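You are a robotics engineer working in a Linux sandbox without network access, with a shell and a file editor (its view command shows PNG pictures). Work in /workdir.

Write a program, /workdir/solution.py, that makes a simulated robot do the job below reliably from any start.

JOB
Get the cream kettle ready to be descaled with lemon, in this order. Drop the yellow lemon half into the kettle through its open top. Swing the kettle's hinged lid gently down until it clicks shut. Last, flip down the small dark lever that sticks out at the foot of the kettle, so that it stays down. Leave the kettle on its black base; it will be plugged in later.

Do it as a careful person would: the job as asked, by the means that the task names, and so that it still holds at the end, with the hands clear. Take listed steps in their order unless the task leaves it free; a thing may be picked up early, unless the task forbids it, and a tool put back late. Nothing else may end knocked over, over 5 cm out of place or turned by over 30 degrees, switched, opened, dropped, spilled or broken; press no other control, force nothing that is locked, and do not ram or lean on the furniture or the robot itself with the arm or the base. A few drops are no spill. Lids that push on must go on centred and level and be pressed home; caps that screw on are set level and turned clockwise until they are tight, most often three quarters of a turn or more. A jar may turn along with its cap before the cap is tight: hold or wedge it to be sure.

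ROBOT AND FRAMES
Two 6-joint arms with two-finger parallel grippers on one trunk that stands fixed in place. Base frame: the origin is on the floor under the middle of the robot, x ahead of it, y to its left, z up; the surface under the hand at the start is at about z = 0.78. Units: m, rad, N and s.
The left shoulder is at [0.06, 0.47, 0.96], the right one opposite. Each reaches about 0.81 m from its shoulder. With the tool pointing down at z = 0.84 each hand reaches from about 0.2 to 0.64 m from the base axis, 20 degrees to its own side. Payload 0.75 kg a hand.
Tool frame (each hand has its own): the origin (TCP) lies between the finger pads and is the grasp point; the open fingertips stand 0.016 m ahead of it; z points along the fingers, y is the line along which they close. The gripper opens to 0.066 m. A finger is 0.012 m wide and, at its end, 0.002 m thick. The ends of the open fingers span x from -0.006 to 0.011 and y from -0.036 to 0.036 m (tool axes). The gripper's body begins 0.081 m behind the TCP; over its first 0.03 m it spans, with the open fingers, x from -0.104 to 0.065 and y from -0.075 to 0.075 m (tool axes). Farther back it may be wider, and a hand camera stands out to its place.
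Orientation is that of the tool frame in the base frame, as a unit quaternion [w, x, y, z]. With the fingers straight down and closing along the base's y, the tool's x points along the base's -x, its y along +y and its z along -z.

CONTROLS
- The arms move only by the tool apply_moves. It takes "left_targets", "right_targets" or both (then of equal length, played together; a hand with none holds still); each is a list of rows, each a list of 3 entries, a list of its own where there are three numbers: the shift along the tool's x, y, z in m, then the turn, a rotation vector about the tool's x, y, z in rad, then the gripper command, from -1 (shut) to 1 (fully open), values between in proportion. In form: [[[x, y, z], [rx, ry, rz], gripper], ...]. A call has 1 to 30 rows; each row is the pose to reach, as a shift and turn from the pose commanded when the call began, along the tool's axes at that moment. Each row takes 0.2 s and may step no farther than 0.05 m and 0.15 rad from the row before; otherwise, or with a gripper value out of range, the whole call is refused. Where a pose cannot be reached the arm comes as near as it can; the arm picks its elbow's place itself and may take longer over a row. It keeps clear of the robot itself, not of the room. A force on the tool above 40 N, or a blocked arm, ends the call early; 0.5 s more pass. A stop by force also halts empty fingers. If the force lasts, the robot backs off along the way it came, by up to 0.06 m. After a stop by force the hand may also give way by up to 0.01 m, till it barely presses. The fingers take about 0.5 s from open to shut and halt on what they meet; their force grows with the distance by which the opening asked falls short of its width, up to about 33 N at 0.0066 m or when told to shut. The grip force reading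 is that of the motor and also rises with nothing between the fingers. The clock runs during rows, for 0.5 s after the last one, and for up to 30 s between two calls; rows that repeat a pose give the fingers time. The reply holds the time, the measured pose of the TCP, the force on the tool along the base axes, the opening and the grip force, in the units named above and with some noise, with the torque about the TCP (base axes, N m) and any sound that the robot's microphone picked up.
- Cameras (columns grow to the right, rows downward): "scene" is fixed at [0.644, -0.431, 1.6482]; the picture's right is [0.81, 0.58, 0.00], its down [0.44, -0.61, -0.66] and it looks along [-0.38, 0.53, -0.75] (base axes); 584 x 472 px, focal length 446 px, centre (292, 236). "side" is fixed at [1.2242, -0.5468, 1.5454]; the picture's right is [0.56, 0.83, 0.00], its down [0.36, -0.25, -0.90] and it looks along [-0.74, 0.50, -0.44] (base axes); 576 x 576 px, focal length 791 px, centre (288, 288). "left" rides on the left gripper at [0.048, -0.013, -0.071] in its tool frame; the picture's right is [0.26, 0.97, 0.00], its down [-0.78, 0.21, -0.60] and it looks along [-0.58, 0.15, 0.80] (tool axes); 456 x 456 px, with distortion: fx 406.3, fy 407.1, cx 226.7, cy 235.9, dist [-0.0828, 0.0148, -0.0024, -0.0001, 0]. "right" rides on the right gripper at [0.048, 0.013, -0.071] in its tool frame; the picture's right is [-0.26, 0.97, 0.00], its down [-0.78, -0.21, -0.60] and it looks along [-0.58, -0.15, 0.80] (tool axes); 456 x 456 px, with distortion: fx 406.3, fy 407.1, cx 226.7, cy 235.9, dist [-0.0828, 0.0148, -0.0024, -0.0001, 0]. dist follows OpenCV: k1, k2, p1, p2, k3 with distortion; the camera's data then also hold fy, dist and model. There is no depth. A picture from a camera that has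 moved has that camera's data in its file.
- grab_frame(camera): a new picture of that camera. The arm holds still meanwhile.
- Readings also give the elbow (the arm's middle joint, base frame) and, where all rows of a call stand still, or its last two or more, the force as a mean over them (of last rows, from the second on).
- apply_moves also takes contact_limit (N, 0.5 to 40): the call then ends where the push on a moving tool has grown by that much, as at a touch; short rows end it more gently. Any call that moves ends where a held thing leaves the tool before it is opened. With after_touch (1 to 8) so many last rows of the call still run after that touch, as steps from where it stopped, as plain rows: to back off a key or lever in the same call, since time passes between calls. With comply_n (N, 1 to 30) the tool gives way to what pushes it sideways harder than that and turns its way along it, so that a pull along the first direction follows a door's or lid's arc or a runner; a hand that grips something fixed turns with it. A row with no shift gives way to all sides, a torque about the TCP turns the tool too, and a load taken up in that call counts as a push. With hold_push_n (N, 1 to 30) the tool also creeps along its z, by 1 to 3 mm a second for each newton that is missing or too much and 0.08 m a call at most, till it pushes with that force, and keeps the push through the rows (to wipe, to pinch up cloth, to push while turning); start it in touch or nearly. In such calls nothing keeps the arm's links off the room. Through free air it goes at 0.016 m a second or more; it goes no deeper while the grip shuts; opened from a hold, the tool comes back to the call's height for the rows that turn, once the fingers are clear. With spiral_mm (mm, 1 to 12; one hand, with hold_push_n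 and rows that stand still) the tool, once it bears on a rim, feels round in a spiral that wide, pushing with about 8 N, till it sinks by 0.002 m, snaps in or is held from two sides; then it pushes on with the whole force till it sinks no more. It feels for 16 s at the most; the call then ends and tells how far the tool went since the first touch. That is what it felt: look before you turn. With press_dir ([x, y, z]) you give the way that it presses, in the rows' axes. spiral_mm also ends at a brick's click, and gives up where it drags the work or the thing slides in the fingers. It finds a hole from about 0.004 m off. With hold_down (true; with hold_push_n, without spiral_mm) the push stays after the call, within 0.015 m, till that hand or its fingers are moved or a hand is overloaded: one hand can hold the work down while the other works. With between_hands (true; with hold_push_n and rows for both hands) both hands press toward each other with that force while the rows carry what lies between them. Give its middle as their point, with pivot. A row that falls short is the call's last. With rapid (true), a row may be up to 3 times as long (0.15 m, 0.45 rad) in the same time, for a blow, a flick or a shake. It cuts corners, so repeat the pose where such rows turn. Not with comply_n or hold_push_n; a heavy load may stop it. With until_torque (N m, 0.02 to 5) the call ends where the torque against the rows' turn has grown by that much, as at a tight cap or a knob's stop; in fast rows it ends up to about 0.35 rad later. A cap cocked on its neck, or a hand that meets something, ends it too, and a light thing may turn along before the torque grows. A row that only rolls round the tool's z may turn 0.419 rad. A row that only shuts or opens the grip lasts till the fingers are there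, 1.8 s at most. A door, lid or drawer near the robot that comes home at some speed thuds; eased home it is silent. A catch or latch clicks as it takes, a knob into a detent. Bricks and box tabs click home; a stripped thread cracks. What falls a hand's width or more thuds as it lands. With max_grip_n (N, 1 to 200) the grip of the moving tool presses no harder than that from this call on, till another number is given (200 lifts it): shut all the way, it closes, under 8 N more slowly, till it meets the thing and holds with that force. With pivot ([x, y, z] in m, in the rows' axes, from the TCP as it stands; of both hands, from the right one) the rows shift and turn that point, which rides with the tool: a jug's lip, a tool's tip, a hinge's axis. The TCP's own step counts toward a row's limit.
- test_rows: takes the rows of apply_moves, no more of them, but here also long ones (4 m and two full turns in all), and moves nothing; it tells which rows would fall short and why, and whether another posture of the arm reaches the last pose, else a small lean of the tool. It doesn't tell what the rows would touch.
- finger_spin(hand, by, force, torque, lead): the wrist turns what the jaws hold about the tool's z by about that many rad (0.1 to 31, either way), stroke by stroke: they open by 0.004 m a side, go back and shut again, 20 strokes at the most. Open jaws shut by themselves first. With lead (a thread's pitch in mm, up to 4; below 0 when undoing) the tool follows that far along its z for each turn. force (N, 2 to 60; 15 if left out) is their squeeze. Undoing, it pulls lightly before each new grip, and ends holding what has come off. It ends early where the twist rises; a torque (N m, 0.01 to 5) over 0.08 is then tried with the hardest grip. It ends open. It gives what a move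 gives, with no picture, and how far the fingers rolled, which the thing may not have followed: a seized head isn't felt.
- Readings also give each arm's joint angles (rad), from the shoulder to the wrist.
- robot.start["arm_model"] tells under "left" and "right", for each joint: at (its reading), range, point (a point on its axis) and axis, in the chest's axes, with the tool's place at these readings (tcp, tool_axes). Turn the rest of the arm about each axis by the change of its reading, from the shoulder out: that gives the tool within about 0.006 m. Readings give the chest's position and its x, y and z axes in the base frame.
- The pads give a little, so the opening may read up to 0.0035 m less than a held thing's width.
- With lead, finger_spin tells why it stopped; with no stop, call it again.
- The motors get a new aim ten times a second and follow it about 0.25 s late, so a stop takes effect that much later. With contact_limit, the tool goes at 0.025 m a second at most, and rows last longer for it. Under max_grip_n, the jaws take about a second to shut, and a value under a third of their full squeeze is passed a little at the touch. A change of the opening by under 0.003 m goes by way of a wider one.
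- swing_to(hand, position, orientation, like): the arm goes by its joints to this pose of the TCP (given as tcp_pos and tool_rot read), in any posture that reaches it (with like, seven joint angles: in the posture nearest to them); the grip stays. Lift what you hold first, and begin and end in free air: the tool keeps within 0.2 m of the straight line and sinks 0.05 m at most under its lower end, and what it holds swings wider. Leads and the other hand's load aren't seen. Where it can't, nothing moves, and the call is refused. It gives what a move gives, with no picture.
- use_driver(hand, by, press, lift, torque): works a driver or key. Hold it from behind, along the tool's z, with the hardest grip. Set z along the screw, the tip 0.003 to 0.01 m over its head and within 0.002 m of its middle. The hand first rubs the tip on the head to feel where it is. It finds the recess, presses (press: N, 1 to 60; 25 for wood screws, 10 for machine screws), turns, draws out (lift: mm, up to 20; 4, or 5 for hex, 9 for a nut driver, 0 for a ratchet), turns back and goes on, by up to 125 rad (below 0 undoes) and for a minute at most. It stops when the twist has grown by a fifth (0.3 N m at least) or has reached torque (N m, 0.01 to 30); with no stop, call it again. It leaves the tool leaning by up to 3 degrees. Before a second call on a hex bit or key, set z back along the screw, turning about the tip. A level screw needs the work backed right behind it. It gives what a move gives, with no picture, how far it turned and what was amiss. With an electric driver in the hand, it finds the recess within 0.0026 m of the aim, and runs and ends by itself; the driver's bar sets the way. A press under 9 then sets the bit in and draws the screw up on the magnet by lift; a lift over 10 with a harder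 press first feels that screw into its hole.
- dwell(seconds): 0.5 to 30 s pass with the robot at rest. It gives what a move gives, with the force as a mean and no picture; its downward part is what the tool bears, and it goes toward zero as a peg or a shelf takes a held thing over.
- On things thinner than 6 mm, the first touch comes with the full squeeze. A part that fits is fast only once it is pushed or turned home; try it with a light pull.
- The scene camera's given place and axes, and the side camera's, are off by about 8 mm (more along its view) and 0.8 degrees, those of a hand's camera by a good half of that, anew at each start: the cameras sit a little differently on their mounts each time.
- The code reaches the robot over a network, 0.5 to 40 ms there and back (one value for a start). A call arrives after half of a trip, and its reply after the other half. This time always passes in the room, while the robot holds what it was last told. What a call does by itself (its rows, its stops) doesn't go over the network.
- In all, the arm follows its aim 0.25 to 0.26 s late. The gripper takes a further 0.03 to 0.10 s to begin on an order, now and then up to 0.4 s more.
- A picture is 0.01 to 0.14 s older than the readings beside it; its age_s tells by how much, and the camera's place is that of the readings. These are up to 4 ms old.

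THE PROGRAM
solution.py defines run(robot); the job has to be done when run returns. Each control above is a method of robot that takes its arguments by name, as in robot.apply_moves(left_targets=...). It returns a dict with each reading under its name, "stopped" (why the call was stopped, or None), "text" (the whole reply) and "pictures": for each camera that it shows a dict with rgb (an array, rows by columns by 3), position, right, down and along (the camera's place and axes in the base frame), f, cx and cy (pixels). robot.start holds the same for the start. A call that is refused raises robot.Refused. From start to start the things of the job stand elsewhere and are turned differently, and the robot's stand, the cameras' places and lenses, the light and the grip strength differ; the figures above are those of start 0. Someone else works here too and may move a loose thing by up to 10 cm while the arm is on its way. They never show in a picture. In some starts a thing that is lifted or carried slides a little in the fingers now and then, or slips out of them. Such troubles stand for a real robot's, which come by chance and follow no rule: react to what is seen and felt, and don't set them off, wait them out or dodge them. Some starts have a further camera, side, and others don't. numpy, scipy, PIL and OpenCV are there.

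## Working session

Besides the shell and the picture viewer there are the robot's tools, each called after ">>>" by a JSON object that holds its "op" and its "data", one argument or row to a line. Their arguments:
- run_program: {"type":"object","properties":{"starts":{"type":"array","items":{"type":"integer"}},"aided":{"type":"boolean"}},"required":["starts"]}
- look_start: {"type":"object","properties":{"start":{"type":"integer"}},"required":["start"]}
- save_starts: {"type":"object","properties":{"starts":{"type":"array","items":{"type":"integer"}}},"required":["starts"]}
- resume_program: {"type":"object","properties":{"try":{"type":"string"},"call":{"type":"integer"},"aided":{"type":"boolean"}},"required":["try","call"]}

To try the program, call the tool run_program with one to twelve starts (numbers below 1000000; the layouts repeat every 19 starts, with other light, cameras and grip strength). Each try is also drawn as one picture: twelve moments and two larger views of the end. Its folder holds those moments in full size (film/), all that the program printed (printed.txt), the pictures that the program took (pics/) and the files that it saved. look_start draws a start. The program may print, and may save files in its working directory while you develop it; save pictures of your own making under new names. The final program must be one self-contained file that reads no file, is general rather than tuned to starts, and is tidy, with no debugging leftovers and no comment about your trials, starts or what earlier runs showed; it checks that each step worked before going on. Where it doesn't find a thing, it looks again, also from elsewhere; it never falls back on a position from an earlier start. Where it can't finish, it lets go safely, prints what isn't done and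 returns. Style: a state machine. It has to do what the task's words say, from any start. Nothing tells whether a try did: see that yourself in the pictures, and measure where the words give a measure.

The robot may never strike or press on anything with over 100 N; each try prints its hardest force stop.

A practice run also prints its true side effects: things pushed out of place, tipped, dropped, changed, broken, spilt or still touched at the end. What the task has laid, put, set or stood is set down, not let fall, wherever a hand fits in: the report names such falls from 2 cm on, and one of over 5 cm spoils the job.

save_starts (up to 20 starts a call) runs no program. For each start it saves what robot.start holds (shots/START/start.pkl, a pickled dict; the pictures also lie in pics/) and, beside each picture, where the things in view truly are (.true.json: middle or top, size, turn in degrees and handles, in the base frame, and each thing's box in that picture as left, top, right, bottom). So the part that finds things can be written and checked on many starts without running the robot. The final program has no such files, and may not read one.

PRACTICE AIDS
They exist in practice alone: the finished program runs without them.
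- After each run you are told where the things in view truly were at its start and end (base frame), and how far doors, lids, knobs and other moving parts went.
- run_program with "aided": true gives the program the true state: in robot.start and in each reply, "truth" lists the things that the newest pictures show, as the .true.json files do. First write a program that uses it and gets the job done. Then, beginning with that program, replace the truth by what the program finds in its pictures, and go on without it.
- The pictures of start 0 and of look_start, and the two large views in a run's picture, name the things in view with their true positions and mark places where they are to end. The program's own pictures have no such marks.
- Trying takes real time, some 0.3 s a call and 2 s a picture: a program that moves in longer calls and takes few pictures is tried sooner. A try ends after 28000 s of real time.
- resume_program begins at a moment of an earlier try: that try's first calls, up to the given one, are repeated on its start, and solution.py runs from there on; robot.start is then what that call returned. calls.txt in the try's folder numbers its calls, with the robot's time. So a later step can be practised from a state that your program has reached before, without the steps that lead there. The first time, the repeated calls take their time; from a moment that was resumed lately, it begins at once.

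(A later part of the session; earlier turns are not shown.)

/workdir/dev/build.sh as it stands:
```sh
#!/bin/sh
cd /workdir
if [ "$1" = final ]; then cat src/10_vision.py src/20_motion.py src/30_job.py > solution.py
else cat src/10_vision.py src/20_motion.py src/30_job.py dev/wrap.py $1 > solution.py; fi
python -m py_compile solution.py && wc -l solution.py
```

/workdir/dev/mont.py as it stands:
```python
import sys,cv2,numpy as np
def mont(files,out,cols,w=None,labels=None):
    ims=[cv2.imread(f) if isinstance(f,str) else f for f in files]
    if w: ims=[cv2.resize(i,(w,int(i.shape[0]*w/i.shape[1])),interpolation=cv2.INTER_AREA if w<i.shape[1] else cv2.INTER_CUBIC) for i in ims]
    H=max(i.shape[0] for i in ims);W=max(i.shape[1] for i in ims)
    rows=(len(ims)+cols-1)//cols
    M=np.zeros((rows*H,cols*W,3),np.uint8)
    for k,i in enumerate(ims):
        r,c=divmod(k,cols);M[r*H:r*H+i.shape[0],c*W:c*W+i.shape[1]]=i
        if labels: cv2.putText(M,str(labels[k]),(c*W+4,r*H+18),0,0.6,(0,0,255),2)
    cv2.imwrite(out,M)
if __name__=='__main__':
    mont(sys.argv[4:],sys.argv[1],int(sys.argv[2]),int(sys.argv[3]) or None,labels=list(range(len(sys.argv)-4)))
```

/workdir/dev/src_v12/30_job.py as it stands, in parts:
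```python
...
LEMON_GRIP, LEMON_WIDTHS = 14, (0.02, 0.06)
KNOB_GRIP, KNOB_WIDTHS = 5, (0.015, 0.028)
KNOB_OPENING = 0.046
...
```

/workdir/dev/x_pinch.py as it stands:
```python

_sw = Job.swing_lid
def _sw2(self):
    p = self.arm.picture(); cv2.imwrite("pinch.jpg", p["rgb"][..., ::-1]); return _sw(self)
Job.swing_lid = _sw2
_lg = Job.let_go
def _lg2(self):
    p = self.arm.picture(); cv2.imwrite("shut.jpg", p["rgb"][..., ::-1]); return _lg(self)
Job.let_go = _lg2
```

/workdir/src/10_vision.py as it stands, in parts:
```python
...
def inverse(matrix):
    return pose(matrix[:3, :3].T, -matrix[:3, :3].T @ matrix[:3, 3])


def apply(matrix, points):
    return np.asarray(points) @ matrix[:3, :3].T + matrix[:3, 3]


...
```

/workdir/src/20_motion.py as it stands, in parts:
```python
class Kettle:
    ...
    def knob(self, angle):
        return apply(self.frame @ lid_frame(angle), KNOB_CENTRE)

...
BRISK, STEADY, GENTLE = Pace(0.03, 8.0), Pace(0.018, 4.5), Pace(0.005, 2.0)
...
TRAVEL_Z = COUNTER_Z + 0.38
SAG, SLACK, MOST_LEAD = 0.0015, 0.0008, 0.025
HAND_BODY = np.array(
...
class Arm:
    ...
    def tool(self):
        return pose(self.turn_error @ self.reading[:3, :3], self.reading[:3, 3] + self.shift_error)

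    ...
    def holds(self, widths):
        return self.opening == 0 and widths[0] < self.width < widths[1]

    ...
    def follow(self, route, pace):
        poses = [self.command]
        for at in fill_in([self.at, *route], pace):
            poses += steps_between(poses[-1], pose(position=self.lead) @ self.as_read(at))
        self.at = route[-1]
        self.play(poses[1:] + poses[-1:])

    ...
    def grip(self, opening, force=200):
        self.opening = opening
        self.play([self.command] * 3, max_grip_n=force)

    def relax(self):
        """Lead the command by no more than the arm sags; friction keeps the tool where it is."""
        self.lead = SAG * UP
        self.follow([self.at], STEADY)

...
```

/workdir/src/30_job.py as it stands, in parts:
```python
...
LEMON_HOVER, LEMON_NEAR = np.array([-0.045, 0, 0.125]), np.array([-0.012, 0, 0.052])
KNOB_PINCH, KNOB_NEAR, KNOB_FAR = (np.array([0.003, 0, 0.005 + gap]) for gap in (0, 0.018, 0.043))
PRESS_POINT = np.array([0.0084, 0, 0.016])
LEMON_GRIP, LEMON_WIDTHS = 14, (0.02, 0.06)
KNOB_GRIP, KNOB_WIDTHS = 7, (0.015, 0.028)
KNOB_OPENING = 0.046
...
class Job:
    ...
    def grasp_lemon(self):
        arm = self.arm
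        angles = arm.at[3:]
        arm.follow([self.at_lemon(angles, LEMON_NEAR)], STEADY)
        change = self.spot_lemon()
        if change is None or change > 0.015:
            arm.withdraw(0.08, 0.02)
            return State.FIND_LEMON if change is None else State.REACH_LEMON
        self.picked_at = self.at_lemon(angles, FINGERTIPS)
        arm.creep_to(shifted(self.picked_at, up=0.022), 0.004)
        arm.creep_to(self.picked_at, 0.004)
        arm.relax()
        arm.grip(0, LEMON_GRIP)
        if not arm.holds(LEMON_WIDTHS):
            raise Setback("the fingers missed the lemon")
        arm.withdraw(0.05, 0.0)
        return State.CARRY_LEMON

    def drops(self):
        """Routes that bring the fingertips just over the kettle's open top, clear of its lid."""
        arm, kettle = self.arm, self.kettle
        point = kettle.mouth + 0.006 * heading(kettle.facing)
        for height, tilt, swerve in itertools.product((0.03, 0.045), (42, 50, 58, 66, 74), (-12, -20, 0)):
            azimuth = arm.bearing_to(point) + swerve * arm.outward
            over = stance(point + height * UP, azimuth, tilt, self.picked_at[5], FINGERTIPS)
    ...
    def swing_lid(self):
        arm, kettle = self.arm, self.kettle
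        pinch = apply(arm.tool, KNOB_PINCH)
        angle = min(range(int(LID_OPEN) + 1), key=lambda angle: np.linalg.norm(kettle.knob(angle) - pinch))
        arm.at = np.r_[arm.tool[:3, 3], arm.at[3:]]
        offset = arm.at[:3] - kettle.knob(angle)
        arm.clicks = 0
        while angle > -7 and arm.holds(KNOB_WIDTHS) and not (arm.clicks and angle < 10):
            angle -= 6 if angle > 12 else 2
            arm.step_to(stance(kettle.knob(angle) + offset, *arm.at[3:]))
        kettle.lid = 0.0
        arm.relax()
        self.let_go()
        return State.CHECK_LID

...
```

```bash
cd /workdir; export OMP_NUM_THREADS=1; for s in runs/015*; do echo "## ${s##*start} "; grep -B1 -A1 "== swing_lid" $s/log.txt | grep -v == | sed 's/.*miss=/miss=/; s/lead.*w=/w=/; s/.*kettle=/kettle=/; s/switch.*//' ; sed -n '/== swing_lid/,/== check_lid/p' $s/log.txt | grep -o "w=[0-9.]*" | sed 's/w=0.0//' | tr '\n' ' '; echo; sed -n '/== swing_lid/,/== check_lid/p' $s/log.txt | grep -B3 -A2 click | sed 's/.*miss=/miss=/; s/ang=.*w=/w=/; s/.*kettle=/kettle=/; s/switch.*//'; done; python dev/mont.py viz/m.png 6 300 runs/015*/pinch.jpg runs/015*/shut.jpg
```

```text
## 200 
kettle=[0.52, -0.032, 0.894]/0 lid=[0.52, -0.074, 1.072]/81.7 
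miss=[-0.2 -2.3 -0.2] w=0.0222 gf=7.4 F=[-16.8, -10.7, 0.1] 
222 222 221 221 221 221 223 223 227 23 23 229 229 229 229 229 229 229 465 465 66 
miss=[0.5 0.4 0.5] lead=[0.  1.5 2.5] w=0.0229 gf=6.1 F=[1.0, -0.7, 5.6] 
miss=[0.7 0.4 0.2] lead=[0.  1.5 2.5] w=0.0229 gf=6.4 F=[2.7, 1.1, 5.9] 
miss=[0.6 0.5 0.1] lead=[0.  1.5 2.5] w=0.0229 gf=6.3 F=[4.0, 1.5, 4.9] 
miss=[ 0.6  0.5 -0.3] lead=[0.  1.5 2.5] w=0.0229 gf=6.6 F=[-9.4, -9.0, 3.0]  heard: click
miss=[ 0.7  0.6 -0.3] lead=[0.  0.  1.5] w=0.0229 gf=6.5 F=[3.0, 0.2, 6.3] 
kettle=[0.52, -0.025, 0.894]/0 lid=[0.522, 0.019, 1.018]/-0.0 
## 204 
kettle=[0.47, -0.082, 0.894]/0 lid=[0.47, -0.125, 1.072]/82.0 
miss=[ 0.  -3.5 -0.2] w=0.0235 gf=7.0 F=[-11.9, -7.6, -0.1] 
235 235 23 236 236 236 236 236 236 236 238 234 234 236 232 233 233 233 233 233 465 465 658 
miss=[-1.2  2.9  2. ] lead=[ 0.   3.4 -1.2] w=0.0233 gf=6.6 F=[2.1, 0.4, 6.4] 
miss=[-1.6  2.6  3. ] lead=[ 0.3  1.7 -2.2] w=0.0233 gf=6.4 F=[3.9, 1.7, 6.5] 
miss=[-1.5  2.4  3.2] lead=[ 0.9  0.2 -3.9] w=0.0233 gf=6.7 F=[3.7, 4.4, 5.6] 
miss=[-1.3  2.4  4.5] lead=[ 1.4 -1.1 -5.9] w=0.0233 gf=7.0 F=[9.1, 5.5, 11.9]  heard: click
miss=[-1.3  2.3  4.3] lead=[0.  0.  1.5] w=0.0233 gf=6.6 F=[-11.2, -6.5, 0.0] 
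kettle=[0.467, -0.078, 0.894]/0 lid=[0.47, -0.033, 1.018]/-0.0 
## 211 
kettle=[0.52, -0.081, 0.894]/0 lid=[0.52, -0.124, 1.072]/81.8 
miss=[-0.4 -3.2 -0.3] w=0.0235 gf=6.3 F=[-17.3, -10.2, -0.3] 
235 235 232 23 23 228 227 227 227 227 234 234 233 233 232 232 232 227 227 459 459 659 
miss=[-0.5  1.2  2.1] lead=[ 0.   2.8 -1.1] w=0.0232 gf=6.6 F=[1.6, 1.1, 6.0] 
miss=[-0.5  1.6  1.2] lead=[ 0.   2.4 -2.2] w=0.0232 gf=6.5 F=[2.1, 0.6, 5.6] 
miss=[-0.7  1.8  1.2] lead=[ 0.   1.8 -2.5] w=0.0232 gf=6.9 F=[4.0, 2.8, 5.4] 
miss=[-0.6  1.5  1.6] lead=[ 0.   1.  -2.9] w=0.0227 gf=6.1 F=[4.3, 3.2, 6.8]  heard: click
miss=[-0.7  1.4  1.3] lead=[0.  0.  1.5] w=0.0227 gf=6.8 F=[-7.3, -2.8, -0.2] 
kettle=[0.52, -0.081, 0.894]/0 lid=[0.52, -0.036, 1.018]/-0.0 
## 216 
kettle=[0.52, -0.082, 0.894]/0 lid=[0.519, -0.125, 1.072]/82.0 
miss=[-0.3 -4.9 -0.2] w=0.0229 gf=8.5 F=[-15.7, -9.0, 0.3] 
229 231 232 232 232 232 232 232 232 232 232 232 232 232 232 232 232 232 461 461 66 
miss=[ 1.7  0.2 -0.4] lead=[-2.9  5.4 -1.2] w=0.0232 gf=8.5 F=[6.8, 0.6, 4.3] 
miss=[ 1.7 -0.6  1.2] lead=[-3.6  5.4 -1.2] w=0.0232 gf=8.4 F=[4.4, -2.3, 4.4] 
miss=[ 1.8 -0.7  1.2] lead=[-4.4  5.4 -1.5] w=0.0232 gf=8.5 F=[6.2, 0.3, 4.6] 
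miss=[ 1.3 -0.5  0.4] lead=[-5.2  5.4 -1.8] w=0.0232 gf=8.6 F=[9.6, 1.3, 5.9]  heard: click
miss=[-0.1 -1.1  1.6] lead=[0.  0.  1.5] w=0.0232 gf=8.5 F=[-14.7, -6.3, 0.0] 
kettle=[0.519, -0.081, 0.894]/0 lid=[0.518, -0.038, 1.02]/1.1 
## 217 
kettle=[0.52, -0.132, 0.894]/0 lid=[0.52, -0.174, 1.072]/81.7 
miss=[-0.2 -3.3 -0.2] w=0.0232 gf=4.7 F=[-19.6, -7.9, -4.9] 
232 232 232 232 232 232 232 232 232 232 232 232 232 232 232 232 232 232 232 457 457 656 
miss=[-1.5  3.3  1.2] lead=[ 1.5 -0.7 -4.2] w=0.0232 gf=4.3 F=[3.6, 4.1, 5.6] 
miss=[-1.4  2.4  3.5] lead=[ 2.  -2.6 -4.5] w=0.0232 gf=4.0 F=[1.7, 3.7, 6.4] 
miss=[-1.7  1.7  2. ] lead=[ 2.5 -3.9 -6.7] w=0.0232 gf=4.5 F=[3.3, 4.3, 6.2] 
miss=[-1.1  2.   3.2] lead=[ 3.2 -4.7 -7.7] w=0.0232 gf=4.2 F=[2.8, 4.8, 7.5]  heard: click
miss=[-1.4  2.5  2.9] lead=[0.  0.  1.5] w=0.0232 gf=4.6 F=[-11.0, -4.4, -0.1] 
kettle=[0.519, -0.128, 0.894]/0 lid=[0.521, -0.083, 1.018]/-0.0 
## 220 
kettle=[0.47, -0.082, 0.894]/0 lid=[0.47, -0.125, 1.072]/82.0 
miss=[-0.  -4.1 -0.3] w=0.0237 gf=4.3 F=[-13.9, -8.1, -1.2] 
237 237 237 237 237 237 237 237 237 237 237 237 237 237 237 237 237 237 237 454 454 658 
miss=[-0.   0.8  1.5] lead=[ 0.   4.4 -1.5] w=0.0237 gf=4.8 F=[1.1, -1.1, 4.5] 
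miss=[-0.4  1.6 -0.2] lead=[ 0.   4.4 -2. ] w=0.0237 gf=4.4 F=[-7.2, -6.0, 1.5] 
miss=[-0.2  1.6  1.3] lead=[ 0.   3.7 -2. ] w=0.0237 gf=4.3 F=[0.9, -1.7, 5.0] 
miss=[-0.4  1.2  2.5] lead=[ 0.   3.1 -2.5] w=0.0237 gf=4.6 F=[3.1, -0.2, 6.9]  heard: click
miss=[-0.4  1.   2.3] lead=[0.  0.  1.5] w=0.0237 gf=4.3 F=[9.7, 8.0, 5.6] 
kettle=[0.469, -0.08, 0.894]/0 lid=[0.47, -0.035, 1.018]/-0.0 
```

View /workdir/viz/m.png

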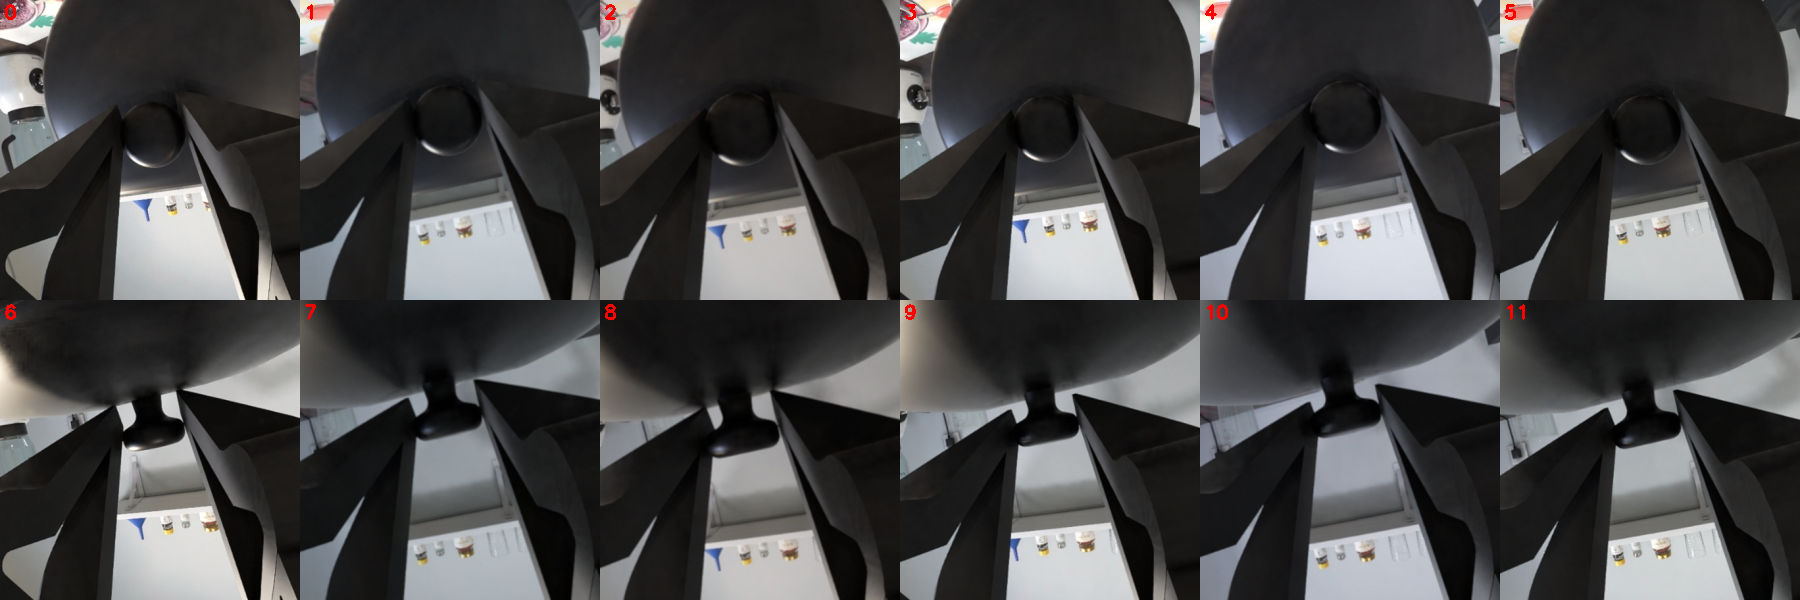

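```bash
cd /workdir; ls runs/015_start200/pics | grep -c true; grep -ho '"name": "kettle base", [^}]*' shots/0/pics/*.true.json | head -2; sed -n '/== swing_lid/,/== check_lid/p' runs/015_start200/log.txt | sed 's/ang=.*w=/w=/' | cut -c1-170;  python - <<'EOF'
import cv2,glob
a=cv2.imread('/workdir/runs/015_start200/film.png');print(a.shape)
EOF
```

```text
0
== swing_lid
 69 t=109.8 r n=3 p=[ 0.5223 -0.0687  1.0746] miss=[-0.2 -2.3 -0.2] lead=[0.  0.  1.5] w=0.0222 gf=7.4 F=[-16.8, -10.7, 0.1] 
 70 t=110.9 r n=3 p=[ 0.5225 -0.0595  1.0743] miss=[-0.1 -1.3 -0.5] lead=[0.  1.2 1.5] w=0.0222 gf=7.8 F=[-17.5, -11.5, -0.2] 
 71 t=112.1 r n=3 p=[ 0.5224 -0.0506  1.0731] miss=[-0.3 -0.5 -0.9] lead=[0.  1.6 1.5] w=0.0221 gf=6.5 F=[-17.6, -11.5, 0.7] 
 72 t=113.2 r n=3 p=[ 0.5223 -0.0436  1.0714] miss=[-0.5 -1.4 -0.9] lead=[0.  1.6 1.6] w=0.0221 gf=7.2 F=[-16.6, -11.2, -0.7] 
 73 t=114.4 r n=3 p=[ 0.5223 -0.0344  1.0681] miss=[-0.6  0.  -1.6] lead=[0.  2.1 1.6] w=0.0221 gf=7.8 F=[-17.1, -12.2, 0.2] 
 74 t=115.5 r n=3 p=[ 0.5226 -0.0269  1.0651] miss=[-0.4  0.1 -1.3] lead=[0.  2.1 2.3] w=0.0221 gf=7.7 F=[-18.9, -13.7, -0.7] 
 75 t=116.7 r n=3 p=[ 0.5226 -0.0216  1.0615] miss=[-0.5 -1.7 -0.8] lead=[0.  2.1 2.7] w=0.0223 gf=8.3 F=[-20.5, -15.5, 0.3] 
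 76 t=117.8 r n=3 p=[ 0.5226 -0.0151  1.0588] miss=[-0.6 -1.8  1.3] lead=[0.  2.8 2.8] w=0.0223 gf=8.8 F=[-19.3, -17.4, -0.9] 
 77 t=119.0 r n=3 p=[ 0.5237 -0.0084  1.0558] miss=[ 0.4 -1.1  3.7] lead=[0.  3.6 2.4] w=0.0227 gf=9.2 F=[-19.4, -16.6, -0.8] 
 78 t=120.6 r n=3 p=[0.5232 0.0019 1.0422] miss=[-0.1  3.7 -3.8] lead=[0.  3.8 0.1] w=0.023 gf=6.5 F=[-7.6, -5.9, 2.1] 
 79 t=121.8 r n=3 p=[0.5235 0.0035 1.0401] miss=[0.1 0.5 0.7] lead=[0.  1.5 2.5] w=0.023 gf=5.6 F=[-1.3, -1.8, 3.4] 
 80 t=122.9 r n=3 p=[0.5238 0.0077 1.0331] miss=[0.4 0.7 0.7] lead=[0.  1.5 2.5] w=0.0229 gf=5.8 F=[2.7, -0.2, 4.5] 
 81 t=123.9 r n=2 p=[0.5238 0.0089 1.0292] miss=[ 0.3  0.7 -0.7] lead=[0.  1.5 2.5] w=0.0229 gf=5.8 F=[0.3, -2.0, 4.5] 
 82 t=124.8 r n=2 p=[0.524  0.0097 1.0279] miss=[0.5 0.4 0.5] lead=[0.  1.5 2.5] w=0.0229 gf=6.1 F=[1.0, -0.7, 5.6] 
 83 t=125.8 r n=2 p=[0.5242 0.0107 1.0251] miss=[0.7 0.4 0.2] lead=[0.  1.5 2.5] w=0.0229 gf=6.4 F=[2.7, 1.1, 5.9] 
 84 t=126.7 r n=2 p=[0.5241 0.0118 1.0225] miss=[0.6 0.5 0.1] lead=[0.  1.5 2.5] w=0.0229 gf=6.3 F=[4.0, 1.5, 4.9] 
 85 t=127.7 r n=2 p=[0.5241 0.0126 1.0195] miss=[ 0.6  0.5 -0.3] lead=[0.  1.5 2.5] w=0.0229 gf=6.6 F=[-9.4, -9.0, 3.0]  heard: click
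 86 t=128.6 r n=2 p=[0.5242 0.0127 1.0195] miss=[ 0.7  0.6 -0.3] lead=[0.  0.  1.5] w=0.0229 gf=6.5 F=[3.0, 0.2, 6.3] 
 87 ['right'] half=[0.543, -0.034, 0.827]/0 kettle=[0.52, -0.025, 0.894]/0 lid=[0.522, 0.019, 1.018]/-0.0 switch=[0.422, -0.044, 0.818]/0.0
 88 t=130.0 r n=3 p=[0.5242 0.0132 1.0192] miss=[ 0.7  1.1 -0.6] lead=[0.  0.  1.5] w=0.0465 gf=0.2 F=[-3.1, -1.5, 3.8] 
 89 t=131.6 r n=5 p=[ 0.518  -0.0272  1.047 ] miss=[  4.    2.9 -22.8] lead=[0. 0. 0.] w=0.0465 gf=0.1 F=[20.1, 13.4, -0.3] 
 90 t=132.9 r n=3 p=[ 0.5171 -0.0278  1.0462] miss=[  3.1   2.3 -23.6] lead=[0. 0. 0.] w=0.066 gf=0.1 F=[4.5, 5.2, -4.0] 
== check_lid
(1000, 1280, 3)
```

View /workdir/runs/015_start200/film.png

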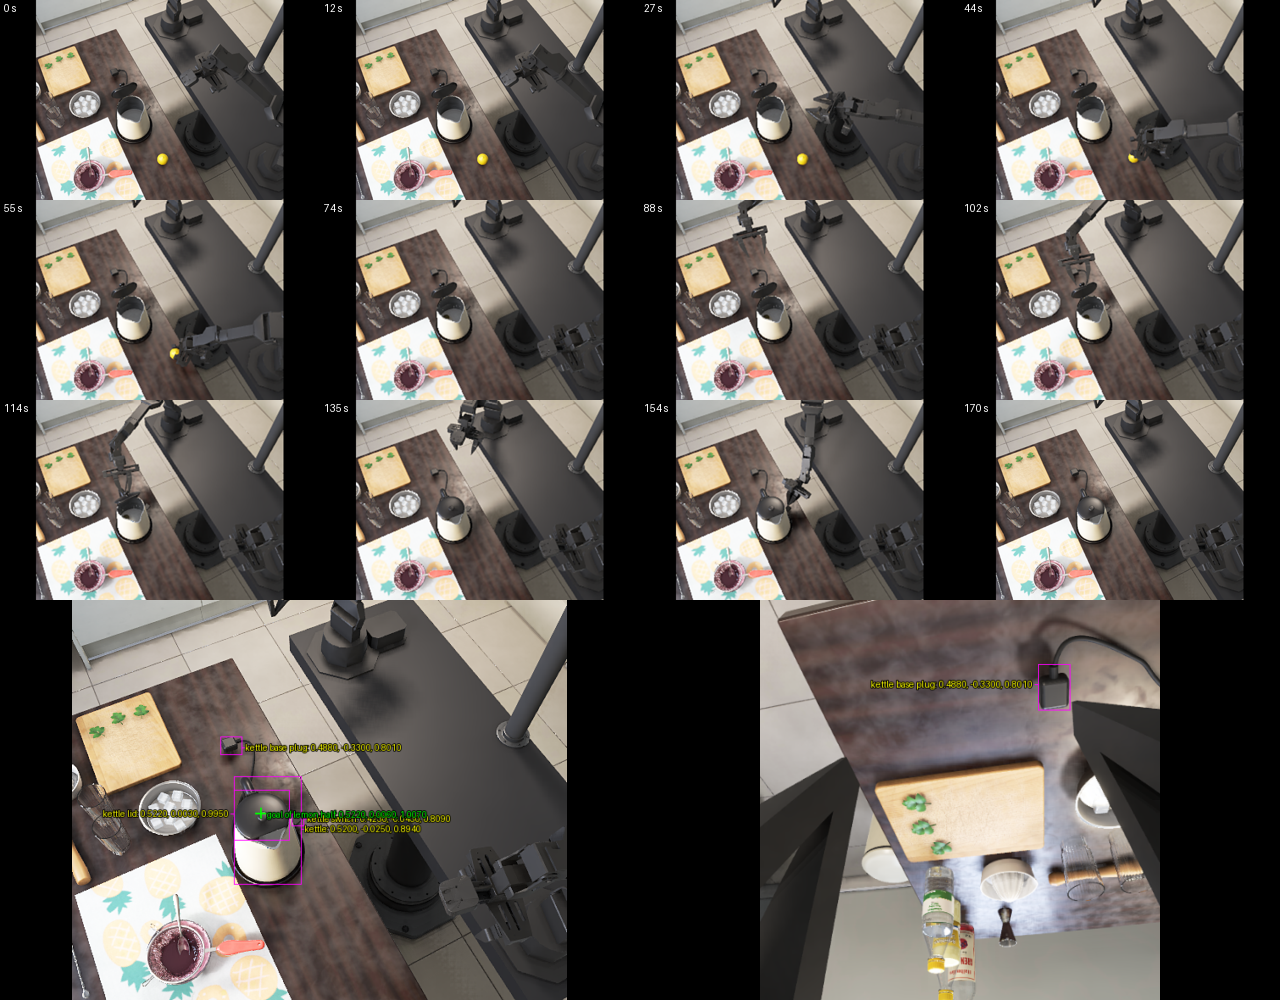

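```bash
cd /workdir; export OMP_NUM_THREADS=1; for s in runs/015*; do echo -n "${s##*start} "; grep -B1 "== swing_lid" $s/log.txt | head -1 | cut -c1-50;  grep -B2 "== swing_lid" $s/log.txt | grep -o "miss=.*gf=[0-9.]*" | sed 's/lead.*w=/w=/'; done
python - <<'EOF'
s=open('src/30_job.py').read()
s=s.replace("np.array([0.003, 0, 0.005 + gap]) for gap in (0, 0.018, 0.043)","np.array([0.003, 0, 0.007 + gap]) for gap in (0, 0.016, 0.04)")
s=s.replace("KNOB_GRIP, KNOB_WIDTHS = 7,","KNOB_GRIP, KNOB_WIDTHS = 5,")
s=s.replace('''        arm.relax()
        arm.grip(0, KNOB_GRIP)
        if not arm.holds(KNOB_WIDTHS):
''','''        arm.relax()
        arm.grip(0, KNOB_GRIP)
        for _ in range(3):
            # Too shallow a pinch loses the knob, and too deep a one jams the fingertips on the lid.
            error = apply(inverse(arm.tool), kettle.knob(kettle.lid)) - KNOB_PINCH
            if np.hypot(error[0], error[2]) < 0.0016:
                break
            arm.grip(KNOB_WIDTHS[1] + 0.004)
            arm.lead += arm.tool[:3, :3] @ (error * [1, 0, 1])
            arm.follow([arm.at], GENTLE)
            arm.grip(0, KNOB_GRIP)
        if not arm.holds(KNOB_WIDTHS):
''')
s=s.replace('''            angle -= 6 if angle > 12 else 2
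''','''            step = 6 if angle > 12 else 2
            angle -= step
            arm.lead = Rotation.from_rotvec(step * kettle.frame[:3, 1], degrees=True).apply(arm.lead)
''')
open('src/30_job.py','w').write(s)
EOF
sed -i 's/SAG, SLACK, MOST_LEAD = 0.0015,/SAG, SLACK, MOST_LEAD = 0.002,/' src/20_motion.py; dev/build.sh dev/x_pinch.py
```

```text
200  68 ['right'] half=[0.542, -0.04, 0.827]/0 kettle=
miss=[ 0.3  1.  -3. ] w=0.0222 gf=7.4
204  59 ['right'] half=[0.478, -0.057, 0.827]/0 kettle
miss=[-0.1 -0.9  0. ] w=0.0235 gf=7.5
211  61 ['right'] half=[0.545, -0.09, 0.827]/0 kettle=
miss=[-1.8  0.8 -0.3] w=0.0235 gf=6.0
216  59 ['right'] half=[0.544, -0.091, 0.827]/0 kettle
miss=[ 1.5 -1.9 -1.2] w=0.0229 gf=8.4
217  60 ['right'] half=[0.553, -0.133, 0.827]/0 kettle
miss=[-1.9  0.3  1.9] w=0.0232 gf=5.1
220  63 ['right'] half=[0.489, -0.089, 0.827]/0 kettle
miss=[ 0.6 -0.6 -1.1] w=0.0237 gf=4.7
1339 solution.py
```

>>> {"op": "run_program", "data": {
  "starts": [216,220,204,200,217,212],
  "aided": true
}}

```text
start 216: the program ran to its end; ended at 171 s after 107 calls; force stops 0; side effects: none; picture: runs/016_start216/film.png
truly, at the start (base frame, m): lemon half middle [0.526, 0.193, 0.797], turned -11.0 degrees; kettle middle [0.52, -0.082, 0.894], turned -90.0 degrees; kettle lid middle [0.521, -0.103, 1.052], turned to 81.8 degrees (shut 0.0, open 82.0); kettle switch middle [0.423, -0.106, 0.818], turned to 0.0 degrees (shut 0.0, open 14.0)
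truly, at the end (base frame, m): lemon half middle [0.522, -0.062, 0.827], turned -24.0 degrees; kettle middle [0.52, -0.081, 0.894], turned -90.0 degrees; kettle lid middle [0.521, -0.053, 0.995], turned to -0.0 degrees (shut 0.0, open 82.0); kettle switch middle [0.424, -0.104, 0.809], turned to 14.0 degrees (shut 0.0, open 14.0); kettle base plug middle [0.488, -0.38, 0.801], turned -90.0 degrees
truly, parts that move: kettle lid turns from 0 (shut) to 82 (open) degrees: 81.8 at the start, -0 to 82 on the way, -0 at the end; kettle switch turns from 0 (shut) to 14 (open) degrees: 0 at the start, 0 to 14 on the way, 14 at the end; right table drawer slides from 0 (shut) to 320 (open) mm: 0 at the start, 0 to 0 on the way, 0 at the end
maxF 22.3 [LEMON] [LID] [LEVER]

start 220: the program ran to its end; ended at 172 s after 109 calls; force stops 0; side effects: none; picture: runs/016_start220/film.png
truly, at the start (base frame, m): lemon half middle [0.407, 0.1, 0.797], turned 135.0 degrees; kettle middle [0.47, -0.082, 0.894], turned -90.0 degrees; kettle lid middle [0.471, -0.103, 1.052], turned to 81.8 degrees (shut 0.0, open 82.0); kettle switch middle [0.373, -0.106, 0.818], turned to 0.0 degrees (shut 0.0, open 14.0)
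truly, at the end (base frame, m): lemon half middle [0.488, -0.095, 0.827], turned 138.0 degrees; kettle middle [0.469, -0.083, 0.894], turned -91.0 degrees; kettle lid middle [0.47, -0.055, 0.995], turned to -0.0 degrees (shut 0.0, open 82.0); kettle switch middle [0.373, -0.104, 0.809], turned to 14.0 degrees (shut 0.0, open 14.0); kettle base plug middle [0.438, -0.38, 0.801], turned -90.0 degrees; kettle base cord middle [0.451, -0.251, 0.789]
truly, parts that move: kettle lid turns from 0 (shut) to 82 (open) degrees: 81.8 at the start, -0 to 82 on the way, -0 at the end; kettle switch turns from 0 (shut) to 14 (open) degrees: 0 at the start, 0 to 14 on the way, 14 at the end; right table drawer slides from 0 (shut) to 320 (open) mm: 0 at the start, 0 to 0 on the way, 0 at the end
maxF 23.6 [LEMON] [LID] [LEVER]

start 204: the program ran to its end; ended at 162 s after 101 calls; force stops 0; side effects: none; picture: runs/016_start204/film.png
truly, at the start (base frame, m): lemon half middle [0.397, 0.173, 0.797], turned -149.0 degrees; kettle middle [0.47, -0.081, 0.894], turned -90.0 degrees; kettle lid middle [0.471, -0.103, 1.052], turned to 81.8 degrees (shut 0.0, open 82.0); kettle switch middle [0.373, -0.106, 0.818], turned to 0.0 degrees (shut 0.0, open 14.0); kettle base cord middle [0.451, -0.251, 0.789]; kettle base plug middle [0.438, -0.38, 0.801], turned -90.0 degrees
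truly, at the end (base frame, m): lemon half middle [0.486, -0.079, 0.827], turned -151.0 degrees; kettle middle [0.468, -0.078, 0.894], turned -93.0 degrees; kettle lid middle [0.47, -0.05, 0.995], turned to -0.0 degrees (shut 0.0, open 82.0); kettle switch middle [0.371, -0.097, 0.809], turned to 14.0 degrees (shut 0.0, open 14.0); kettle base plug middle [0.438, -0.38, 0.801], turned -90.0 degrees; kettle base cord middle [0.451, -0.251, 0.789]
truly, parts that move: kettle lid turns from 0 (shut) to 82 (open) degrees: 81.8 at the start, -0 to 82 on the way, -0 at the end; kettle switch turns from 0 (shut) to 14 (open) degrees: 0 at the start, 0 to 14 on the way, 14 at the end; right table drawer slides from 0 (shut) to 320 (open) mm: 0 at the start, 0 to 0 on the way, 0 at the end
maxF 25.3 [LEMON] [LID] [LEVER]

start 200: the program ran to its end; ended at 173 s after 108 calls; force stops 0; side effects: none; picture: runs/016_start200/film.png
truly, at the start (base frame, m): lemon half middle [0.469, 0.21, 0.797], turned -79.0 degrees; kettle middle [0.52, -0.031, 0.894], turned -90.0 degrees; kettle lid middle [0.521, -0.053, 1.052], turned to 81.8 degrees (shut 0.0, open 82.0); kettle switch middle [0.423, -0.056, 0.818], turned to 0.0 degrees (shut 0.0, open 14.0); kettle base plug middle [0.488, -0.33, 0.801], turned -90.0 degrees
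truly, at the end (base frame, m): lemon half middle [0.542, -0.037, 0.827], turned -106.0 degrees; kettle middle [0.517, -0.026, 0.894], turned -93.0 degrees; kettle lid middle [0.519, 0.002, 0.995], turned to -0.0 degrees (shut 0.0, open 82.0); kettle switch middle [0.42, -0.045, 0.809], turned to 14.0 degrees (shut 0.0, open 14.0); kettle base plug middle [0.488, -0.33, 0.801], turned -90.0 degrees
truly, parts that move: kettle lid turns from 0 (shut) to 82 (open) degrees: 81.8 at the start, -0 to 82 on the way, -0 at the end; kettle switch turns from 0 (shut) to 14 (open) degrees: 0 at the start, 0 to 14 on the way, 14 at the end
maxF 27.3 [LEMON] [LID] [LEVER]

start 217: the program ran to its end; ended at 167 s after 106 calls; force stops 0; side effects: none; picture: runs/016_start217/film.png
truly, at the start (base frame, m): lemon half middle [0.437, 0.156, 0.797], turned 130.0 degrees; kettle middle [0.52, -0.131, 0.894], turned -90.0 degrees; kettle lid middle [0.521, -0.153, 1.052], turned to 81.8 degrees (shut 0.0, open 82.0); kettle switch middle [0.423, -0.156, 0.818], turned to 0.0 degrees (shut 0.0, open 14.0)
truly, at the end (base frame, m): lemon half middle [0.55, -0.134, 0.827], turned 132.0 degrees; kettle middle [0.52, -0.128, 0.894], turned -93.0 degrees; kettle lid middle [0.522, -0.1, 0.995], turned to -0.0 degrees (shut 0.0, open 82.0); kettle switch middle [0.424, -0.147, 0.809], turned to 14.0 degrees (shut 0.0, open 14.0); kettle base plug middle [0.488, -0.43, 0.801], turned -90.0 degrees; kettle base cord middle [0.501, -0.301, 0.789]
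truly, parts that move: kettle lid turns from 0 (shut) to 82 (open) degrees: 81.8 at the start, -0 to 82 on the way, -0 at the end; kettle switch turns from 0 (shut) to 14 (open) degrees: 0 at the start, 0 to 14 on the way, 14 at the end
maxF 26.3 [LEMON] [LID] [LEVER]

start 212: the program ran to its end; ended at 161 s after 98 calls; force stops 0; side effects: none; picture: runs/016_start212/film.png
truly, at the start (base frame, m): lemon half middle [0.416, 0.099, 0.797], turned 156.0 degrees; kettle middle [0.47, -0.081, 0.894], turned -90.0 degrees; kettle lid middle [0.471, -0.103, 1.052], turned to 81.8 degrees (shut 0.0, open 82.0); kettle switch middle [0.373, -0.106, 0.818], turned to 0.0 degrees (shut 0.0, open 14.0)
truly, at the end (base frame, m): lemon half middle [0.477, -0.067, 0.827], turned 114.0 degrees; kettle middle [0.469, -0.077, 0.894], turned -94.0 degrees; kettle lid middle [0.471, -0.049, 0.995], turned to -0.0 degrees (shut 0.0, open 82.0); kettle switch middle [0.372, -0.093, 0.809], turned to 14.0 degrees (shut 0.0, open 14.0); kettle base plug middle [0.438, -0.38, 0.801], turned -90.0 degrees; kettle base cord middle [0.451, -0.251, 0.789]
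truly, parts that move: kettle lid turns from 0 (shut) to 82 (open) degrees: 81.8 at the start, -0 to 81.8 on the way, -0 at the end; kettle switch turns from 0 (shut) to 14 (open) degrees: 0 at the start, 0 to 14 on the way, 14 at the end; right table drawer slides from 0 (shut) to 320 (open) mm: 0 at the start, 0 to 0 on the way, 0 at the end
maxF 24.6 [LEMON] [LID] [LEVER]
```

```bash
cd /workdir; export OMP_NUM_THREADS=1; for s in runs/016*; do echo "## ${s##*start} "; sed -n '/== grasp_knob/,/== swing_lid/p' $s/log.txt | grep -B1 "w=0.02" | grep -v '^--' | sed 's/.*miss=/miss=/; s/ang.*w=/w=/; s/F=.*//' ; grep -A1 "== swing_lid" $s/log.txt | head -0; done; for s in 200 212; do sed -n '/== swing_lid/,/== check_lid/p' runs/016_start$s/log.txt | sed 's/.*miss=/miss=/; s/ang=.*w=/w=/; s/.*kettle=/kettle=/; s/switch.*//'; done; python dev/mont.py viz/m.png 6 300 runs/016*/pinch.jpg runs/016*/shut.jpg
```

```text
## 200 
miss=[-0.   1.  -0.5] lead=[0. 0. 2.] w=0.046 gf=0.1 
miss=[-0.4  2.4 -0.2] lead=[0. 0. 2.] w=0.0229 gf=6.6 
miss=[ 1.1 -0.6 -2. ] lead=[-0.5 -2.1  2.3] w=0.0318 gf=0.2 
miss=[-0.1 -0.1 -2.4] lead=[-0.5 -2.1  2.3] w=0.0232 gf=3.1 
miss=[ 0.1 -0.6 -3.7] lead=[-0.4 -1.9  4.8] w=0.0319 gf=0.0 
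miss=[-0.6 -1.1 -3.3] lead=[-0.4 -1.9  4.8] w=0.0227 gf=6.7 
miss=[ 0.1 -1.3 -2.7] lead=[-0.1 -0.6  8.2] w=0.0316 gf=0.1 
miss=[-0.8 -0.8 -2.8] lead=[-0.1 -0.6  8.2] w=0.0228 gf=4.1 
## 204 
miss=[-1.3  0.2  0.1] lead=[0. 0. 2.] w=0.0459 gf=0.0 
miss=[-0.2 -0.4  0.3] lead=[0. 0. 2.] w=0.0233 gf=4.5 
## 212 
miss=[-1.4 -0.1 -0.1] lead=[0. 0. 2.] w=0.0458 gf=0.1 
miss=[-2.5  0.3 -0.3] lead=[0. 0. 2.] w=0.0214 gf=5.8 
## 216 
miss=[ 0.5 -1.  -0.2] lead=[0. 0. 2.] w=0.0459 gf=0.0 
miss=[ 1.7 -2.3 -2.6] lead=[0. 0. 2.] w=0.0235 gf=3.6 
miss=[ 1.4 -0.7  1.3] lead=[0.3 2.  4.6] w=0.0316 gf=0.0 
miss=[ 1.9 -0.5  1.8] lead=[0.3 2.  4.6] w=0.0235 gf=6.0 
miss=[ 0.4 -0.3  3.3] lead=[0.3 2.2 2.7] w=0.0323 gf=0.1 
miss=[ 1.6 -0.9  3.2] lead=[0.3 2.2 2.7] w=0.0234 gf=3.8 
miss=[ 1.3 -0.2  0.1] lead=[ 0.3  2.9 -0.5] w=0.0316 gf=0.0 
miss=[ 2.  -0.2  0.1] lead=[ 0.3  2.9 -0.5] w=0.0233 gf=6.3 
## 217 
miss=[-0.6  0.9  0.4] lead=[0. 0. 2.] w=0.0462 gf=0.0 
miss=[-1.3  1.1  1.9] lead=[0. 0. 2.] w=0.0235 gf=3.4 
miss=[-0.1  0.3  0.5] lead=[-0.  -1.1  0.1] w=0.0317 gf=0.0 
miss=[-0.7  0.2  0.4] lead=[-0.  -1.1  0.1] w=0.0234 gf=4.7 
## 220 
miss=[-2.2 -0.7  0.3] lead=[0. 0. 2.] w=0.0459 gf=0.1 
miss=[-0.3 -3.   0.3] lead=[0. 0. 2.] w=0.0236 gf=5.3 
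miss=[-1.  -0.   0.6] lead=[0.  3.  1.7] w=0.0316 gf=0.0 
miss=[-0.1  0.4  2.3] lead=[0.  3.  1.7] w=0.0235 gf=6.0 
miss=[-0.1  0.6  2.3] lead=[ 0.   2.6 -0.5] w=0.0315 gf=0.0 
miss=[-0.3  1.   2.7] lead=[ 0.   2.6 -0.5] w=0.0234 gf=6.1 
miss=[-0.4  1.   2.5] lead=[ 0.   1.5 -3.2] w=0.0323 gf=0.0 
miss=[-0.4  1.   2.2] lead=[ 0.   1.5 -3.2] w=0.0236 gf=4.1 
== swing_lid
miss=[-0.2 -2.3 -0.1] lead=[-0.1  0.2  8.2] w=0.0228 gf=3.6 F=[-17.9, -11.1, -0.6] 
miss=[-0.2  0.1 -0. ] lead=[-0.1  2.3  8.1] w=0.023 gf=4.5 F=[-19.1, -11.6, -1.1] 
miss=[-0.6  1.1 -0.5] lead=[-0.1  3.1  7.9] w=0.0231 gf=4.0 F=[-18.5, -12.0, 0.1] 
miss=[-0.5  1.2 -0.8] lead=[-0.1  3.7  7.5] w=0.0231 gf=4.3 F=[-19.0, -12.3, 0.4] 
miss=[-0.5  1.4 -1.1] lead=[-0.1  4.1  7.1] w=0.0231 gf=5.2 F=[-17.4, -12.8, 0.2] 
miss=[-0.6  2.9 -2.1] lead=[-0.1  4.4  6.9] w=0.0232 gf=4.4 F=[-15.7, -11.4, -0.7] 
miss=[-0.5  1.5 -2.1] lead=[-0.   3.4  7.4] w=0.0232 gf=4.3 F=[-19.4, -15.1, 0.4] 
miss=[-0.3  1.2 -2.2] lead=[-0.   3.6  8.1] w=0.0232 gf=5.5 F=[-20.8, -15.3, 0.0] 
miss=[-0.7  0.8 -1.8] lead=[-0.   4.1  8.9] w=0.0233 gf=4.7 F=[-17.0, -15.5, 0.3] 
miss=[ 0.3  0.9 -1.3] lead=[-0.   5.   9.2] w=0.0233 gf=5.0 F=[-20.6, -17.6, -0.4] 
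miss=[ 0.2  2.2 -2.4] lead=[-0.   5.8  9. ] w=0.0234 gf=5.1 F=[-21.6, -16.7, 0.9] 
miss=[ 0.2  2.4 -0.7] lead=[0.  5.6 9.7] w=0.0234 gf=5.8 F=[-18.3, -15.7, -0.8] 
miss=[0.1 2.  1.2] lead=[0.  4.6 9.5] w=0.0234 gf=5.3 F=[-12.9, -10.2, 0.8] 
miss=[-0.8  3.4  2.6] lead=[0. 4. 9.] w=0.0235 gf=5.9 F=[-10.5, -9.9, 1.4] 
miss=[-0.3  3.1  3.9] lead=[0.  2.3 7.4] w=0.0235 gf=5.7 F=[3.5, 1.6, 6.6] 
miss=[-0.3  2.8  3.8] lead=[0.  0.7 4.9] w=0.0235 gf=5.6 F=[7.8, 5.0, 6.5] 
miss=[-1.4  1.4  1.3] lead=[ 0.  -0.7  2.4] w=0.0235 gf=5.7 F=[7.6, 6.9, 5.7]  heard: click
miss=[-1.4  1.7  0.7] lead=[0. 0. 2.] w=0.0235 gf=5.2 F=[-3.7, -1.1, 2.2] 
kettle=[0.517, -0.027, 0.894]/1 lid=[0.519, 0.016, 1.019]/-0.0 
miss=[-1.2  1.  -0.9] lead=[0. 0. 2.] w=0.0465 gf=0.1 F=[3.0, 1.0, 5.4] 
miss=[  4.8   4.4 -23.4] lead=[0. 0. 0.] w=0.0465 gf=0.0 F=[20.0, 12.4, 0.5] 
miss=[  5.1   3.3 -23.3] lead=[0. 0. 0.] w=0.0662 gf=0.1 F=[18.5, 13.5, 0.9] 
== check_lid
== swing_lid
miss=[-0.5 -3.6 -0.3] lead=[0.  0.2 2. ] w=0.0214 gf=6.0 F=[-12.4, -8.5, 0.4] 
miss=[-0.6 -2.  -0.1] lead=[0.  2.7 2. ] w=0.0216 gf=6.3 F=[-14.4, -9.6, -1.1] 
miss=[-0.6 -0.1 -0.6] lead=[0.  3.8 1.7] w=0.0216 gf=5.7 F=[-15.9, -10.5, -0.5] 
miss=[-1.   0.1 -0.8] lead=[0.  3.9 1.3] w=0.0216 gf=5.2 F=[-15.1, -10.7, -0.4] 
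miss=[-0.9 -0.6 -0.7] lead=[0.2 4.  0.8] w=0.0216 gf=5.9 F=[-17.1, -11.6, -0.7] 
miss=[-1.3  0.1 -1.4] lead=[0.3 4.1 0.4] w=0.0216 gf=5.7 F=[-15.9, -11.3, -1.1] 
miss=[-1.5  0.7 -2.1] lead=[0.6 4.1 0.5] w=0.0216 gf=5.9 F=[-16.7, -12.0, 0.2] 
miss=[-1.5  0.8 -2.2] lead=[1.2 4.2 1.1] w=0.0216 gf=5.7 F=[-18.9, -13.8, 0.2] 
miss=[-1.4  0.5 -1.3] lead=[1.7 4.2 1.8] w=0.0216 gf=5.6 F=[-18.6, -14.6, -0.6] 
miss=[-0.8  1.5 -1.7] lead=[2.2 4.4 1.8] w=0.0216 gf=5.5 F=[-18.5, -14.1, 0.4] 
miss=[-1.2  1.5  0.5] lead=[2.3 4.  2. ] w=0.0215 gf=5.7 F=[-13.1, -10.3, -0.1] 
miss=[-1.7  2.8  0.5] lead=[2.6 3.6 1.6] w=0.0215 gf=5.2 F=[-15.7, -11.4, -0.2] 
miss=[-1.2  2.5  3.2] lead=[3.3 2.1 1.5] w=0.0212 gf=5.2 F=[-8.4, -4.6, 2.6] 
miss=[-0.7  2.8  4.3] lead=[ 3.6  0.8 -0.5] w=0.0212 gf=5.5 F=[-1.7, 0.5, 6.4] 
miss=[-1.7  3.1  4.1] lead=[ 3.6 -0.8 -3.3] w=0.0212 gf=4.9 F=[0.9, 3.3, 6.6] 
miss=[-1.3  2.1  1.4] lead=[ 4.4 -2.7 -5.9] w=0.0212 gf=4.7 F=[2.2, 4.7, 7.2] 
miss=[-2.   1.   0.6] lead=[ 4.8 -4.  -6.3] w=0.0212 gf=5.3 F=[-1.1, 4.0, 6.0]  heard: click
miss=[-2.6  1.6  0.1] lead=[0. 0. 2.] w=0.0212 gf=5.1 F=[-8.8, -3.4, 0.4] 
kettle=[0.469, -0.078, 0.894]/1 lid=[0.471, -0.036, 1.02]/0.1 
miss=[-0.4 -0.   0.2] lead=[0. 0. 2.] w=0.0462 gf=0.0 F=[-8.9, -4.5, -0.6] 
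miss=[  3.2   1.4 -14.8] lead=[0. 0. 0.] w=0.0462 gf=0.2 F=[16.8, 11.3, 1.1] 
miss=[  3.6   0.2 -15. ] lead=[0. 0. 0.] w=0.0664 gf=0.1 F=[18.0, 11.2, 1.9] 
== check_lid
```

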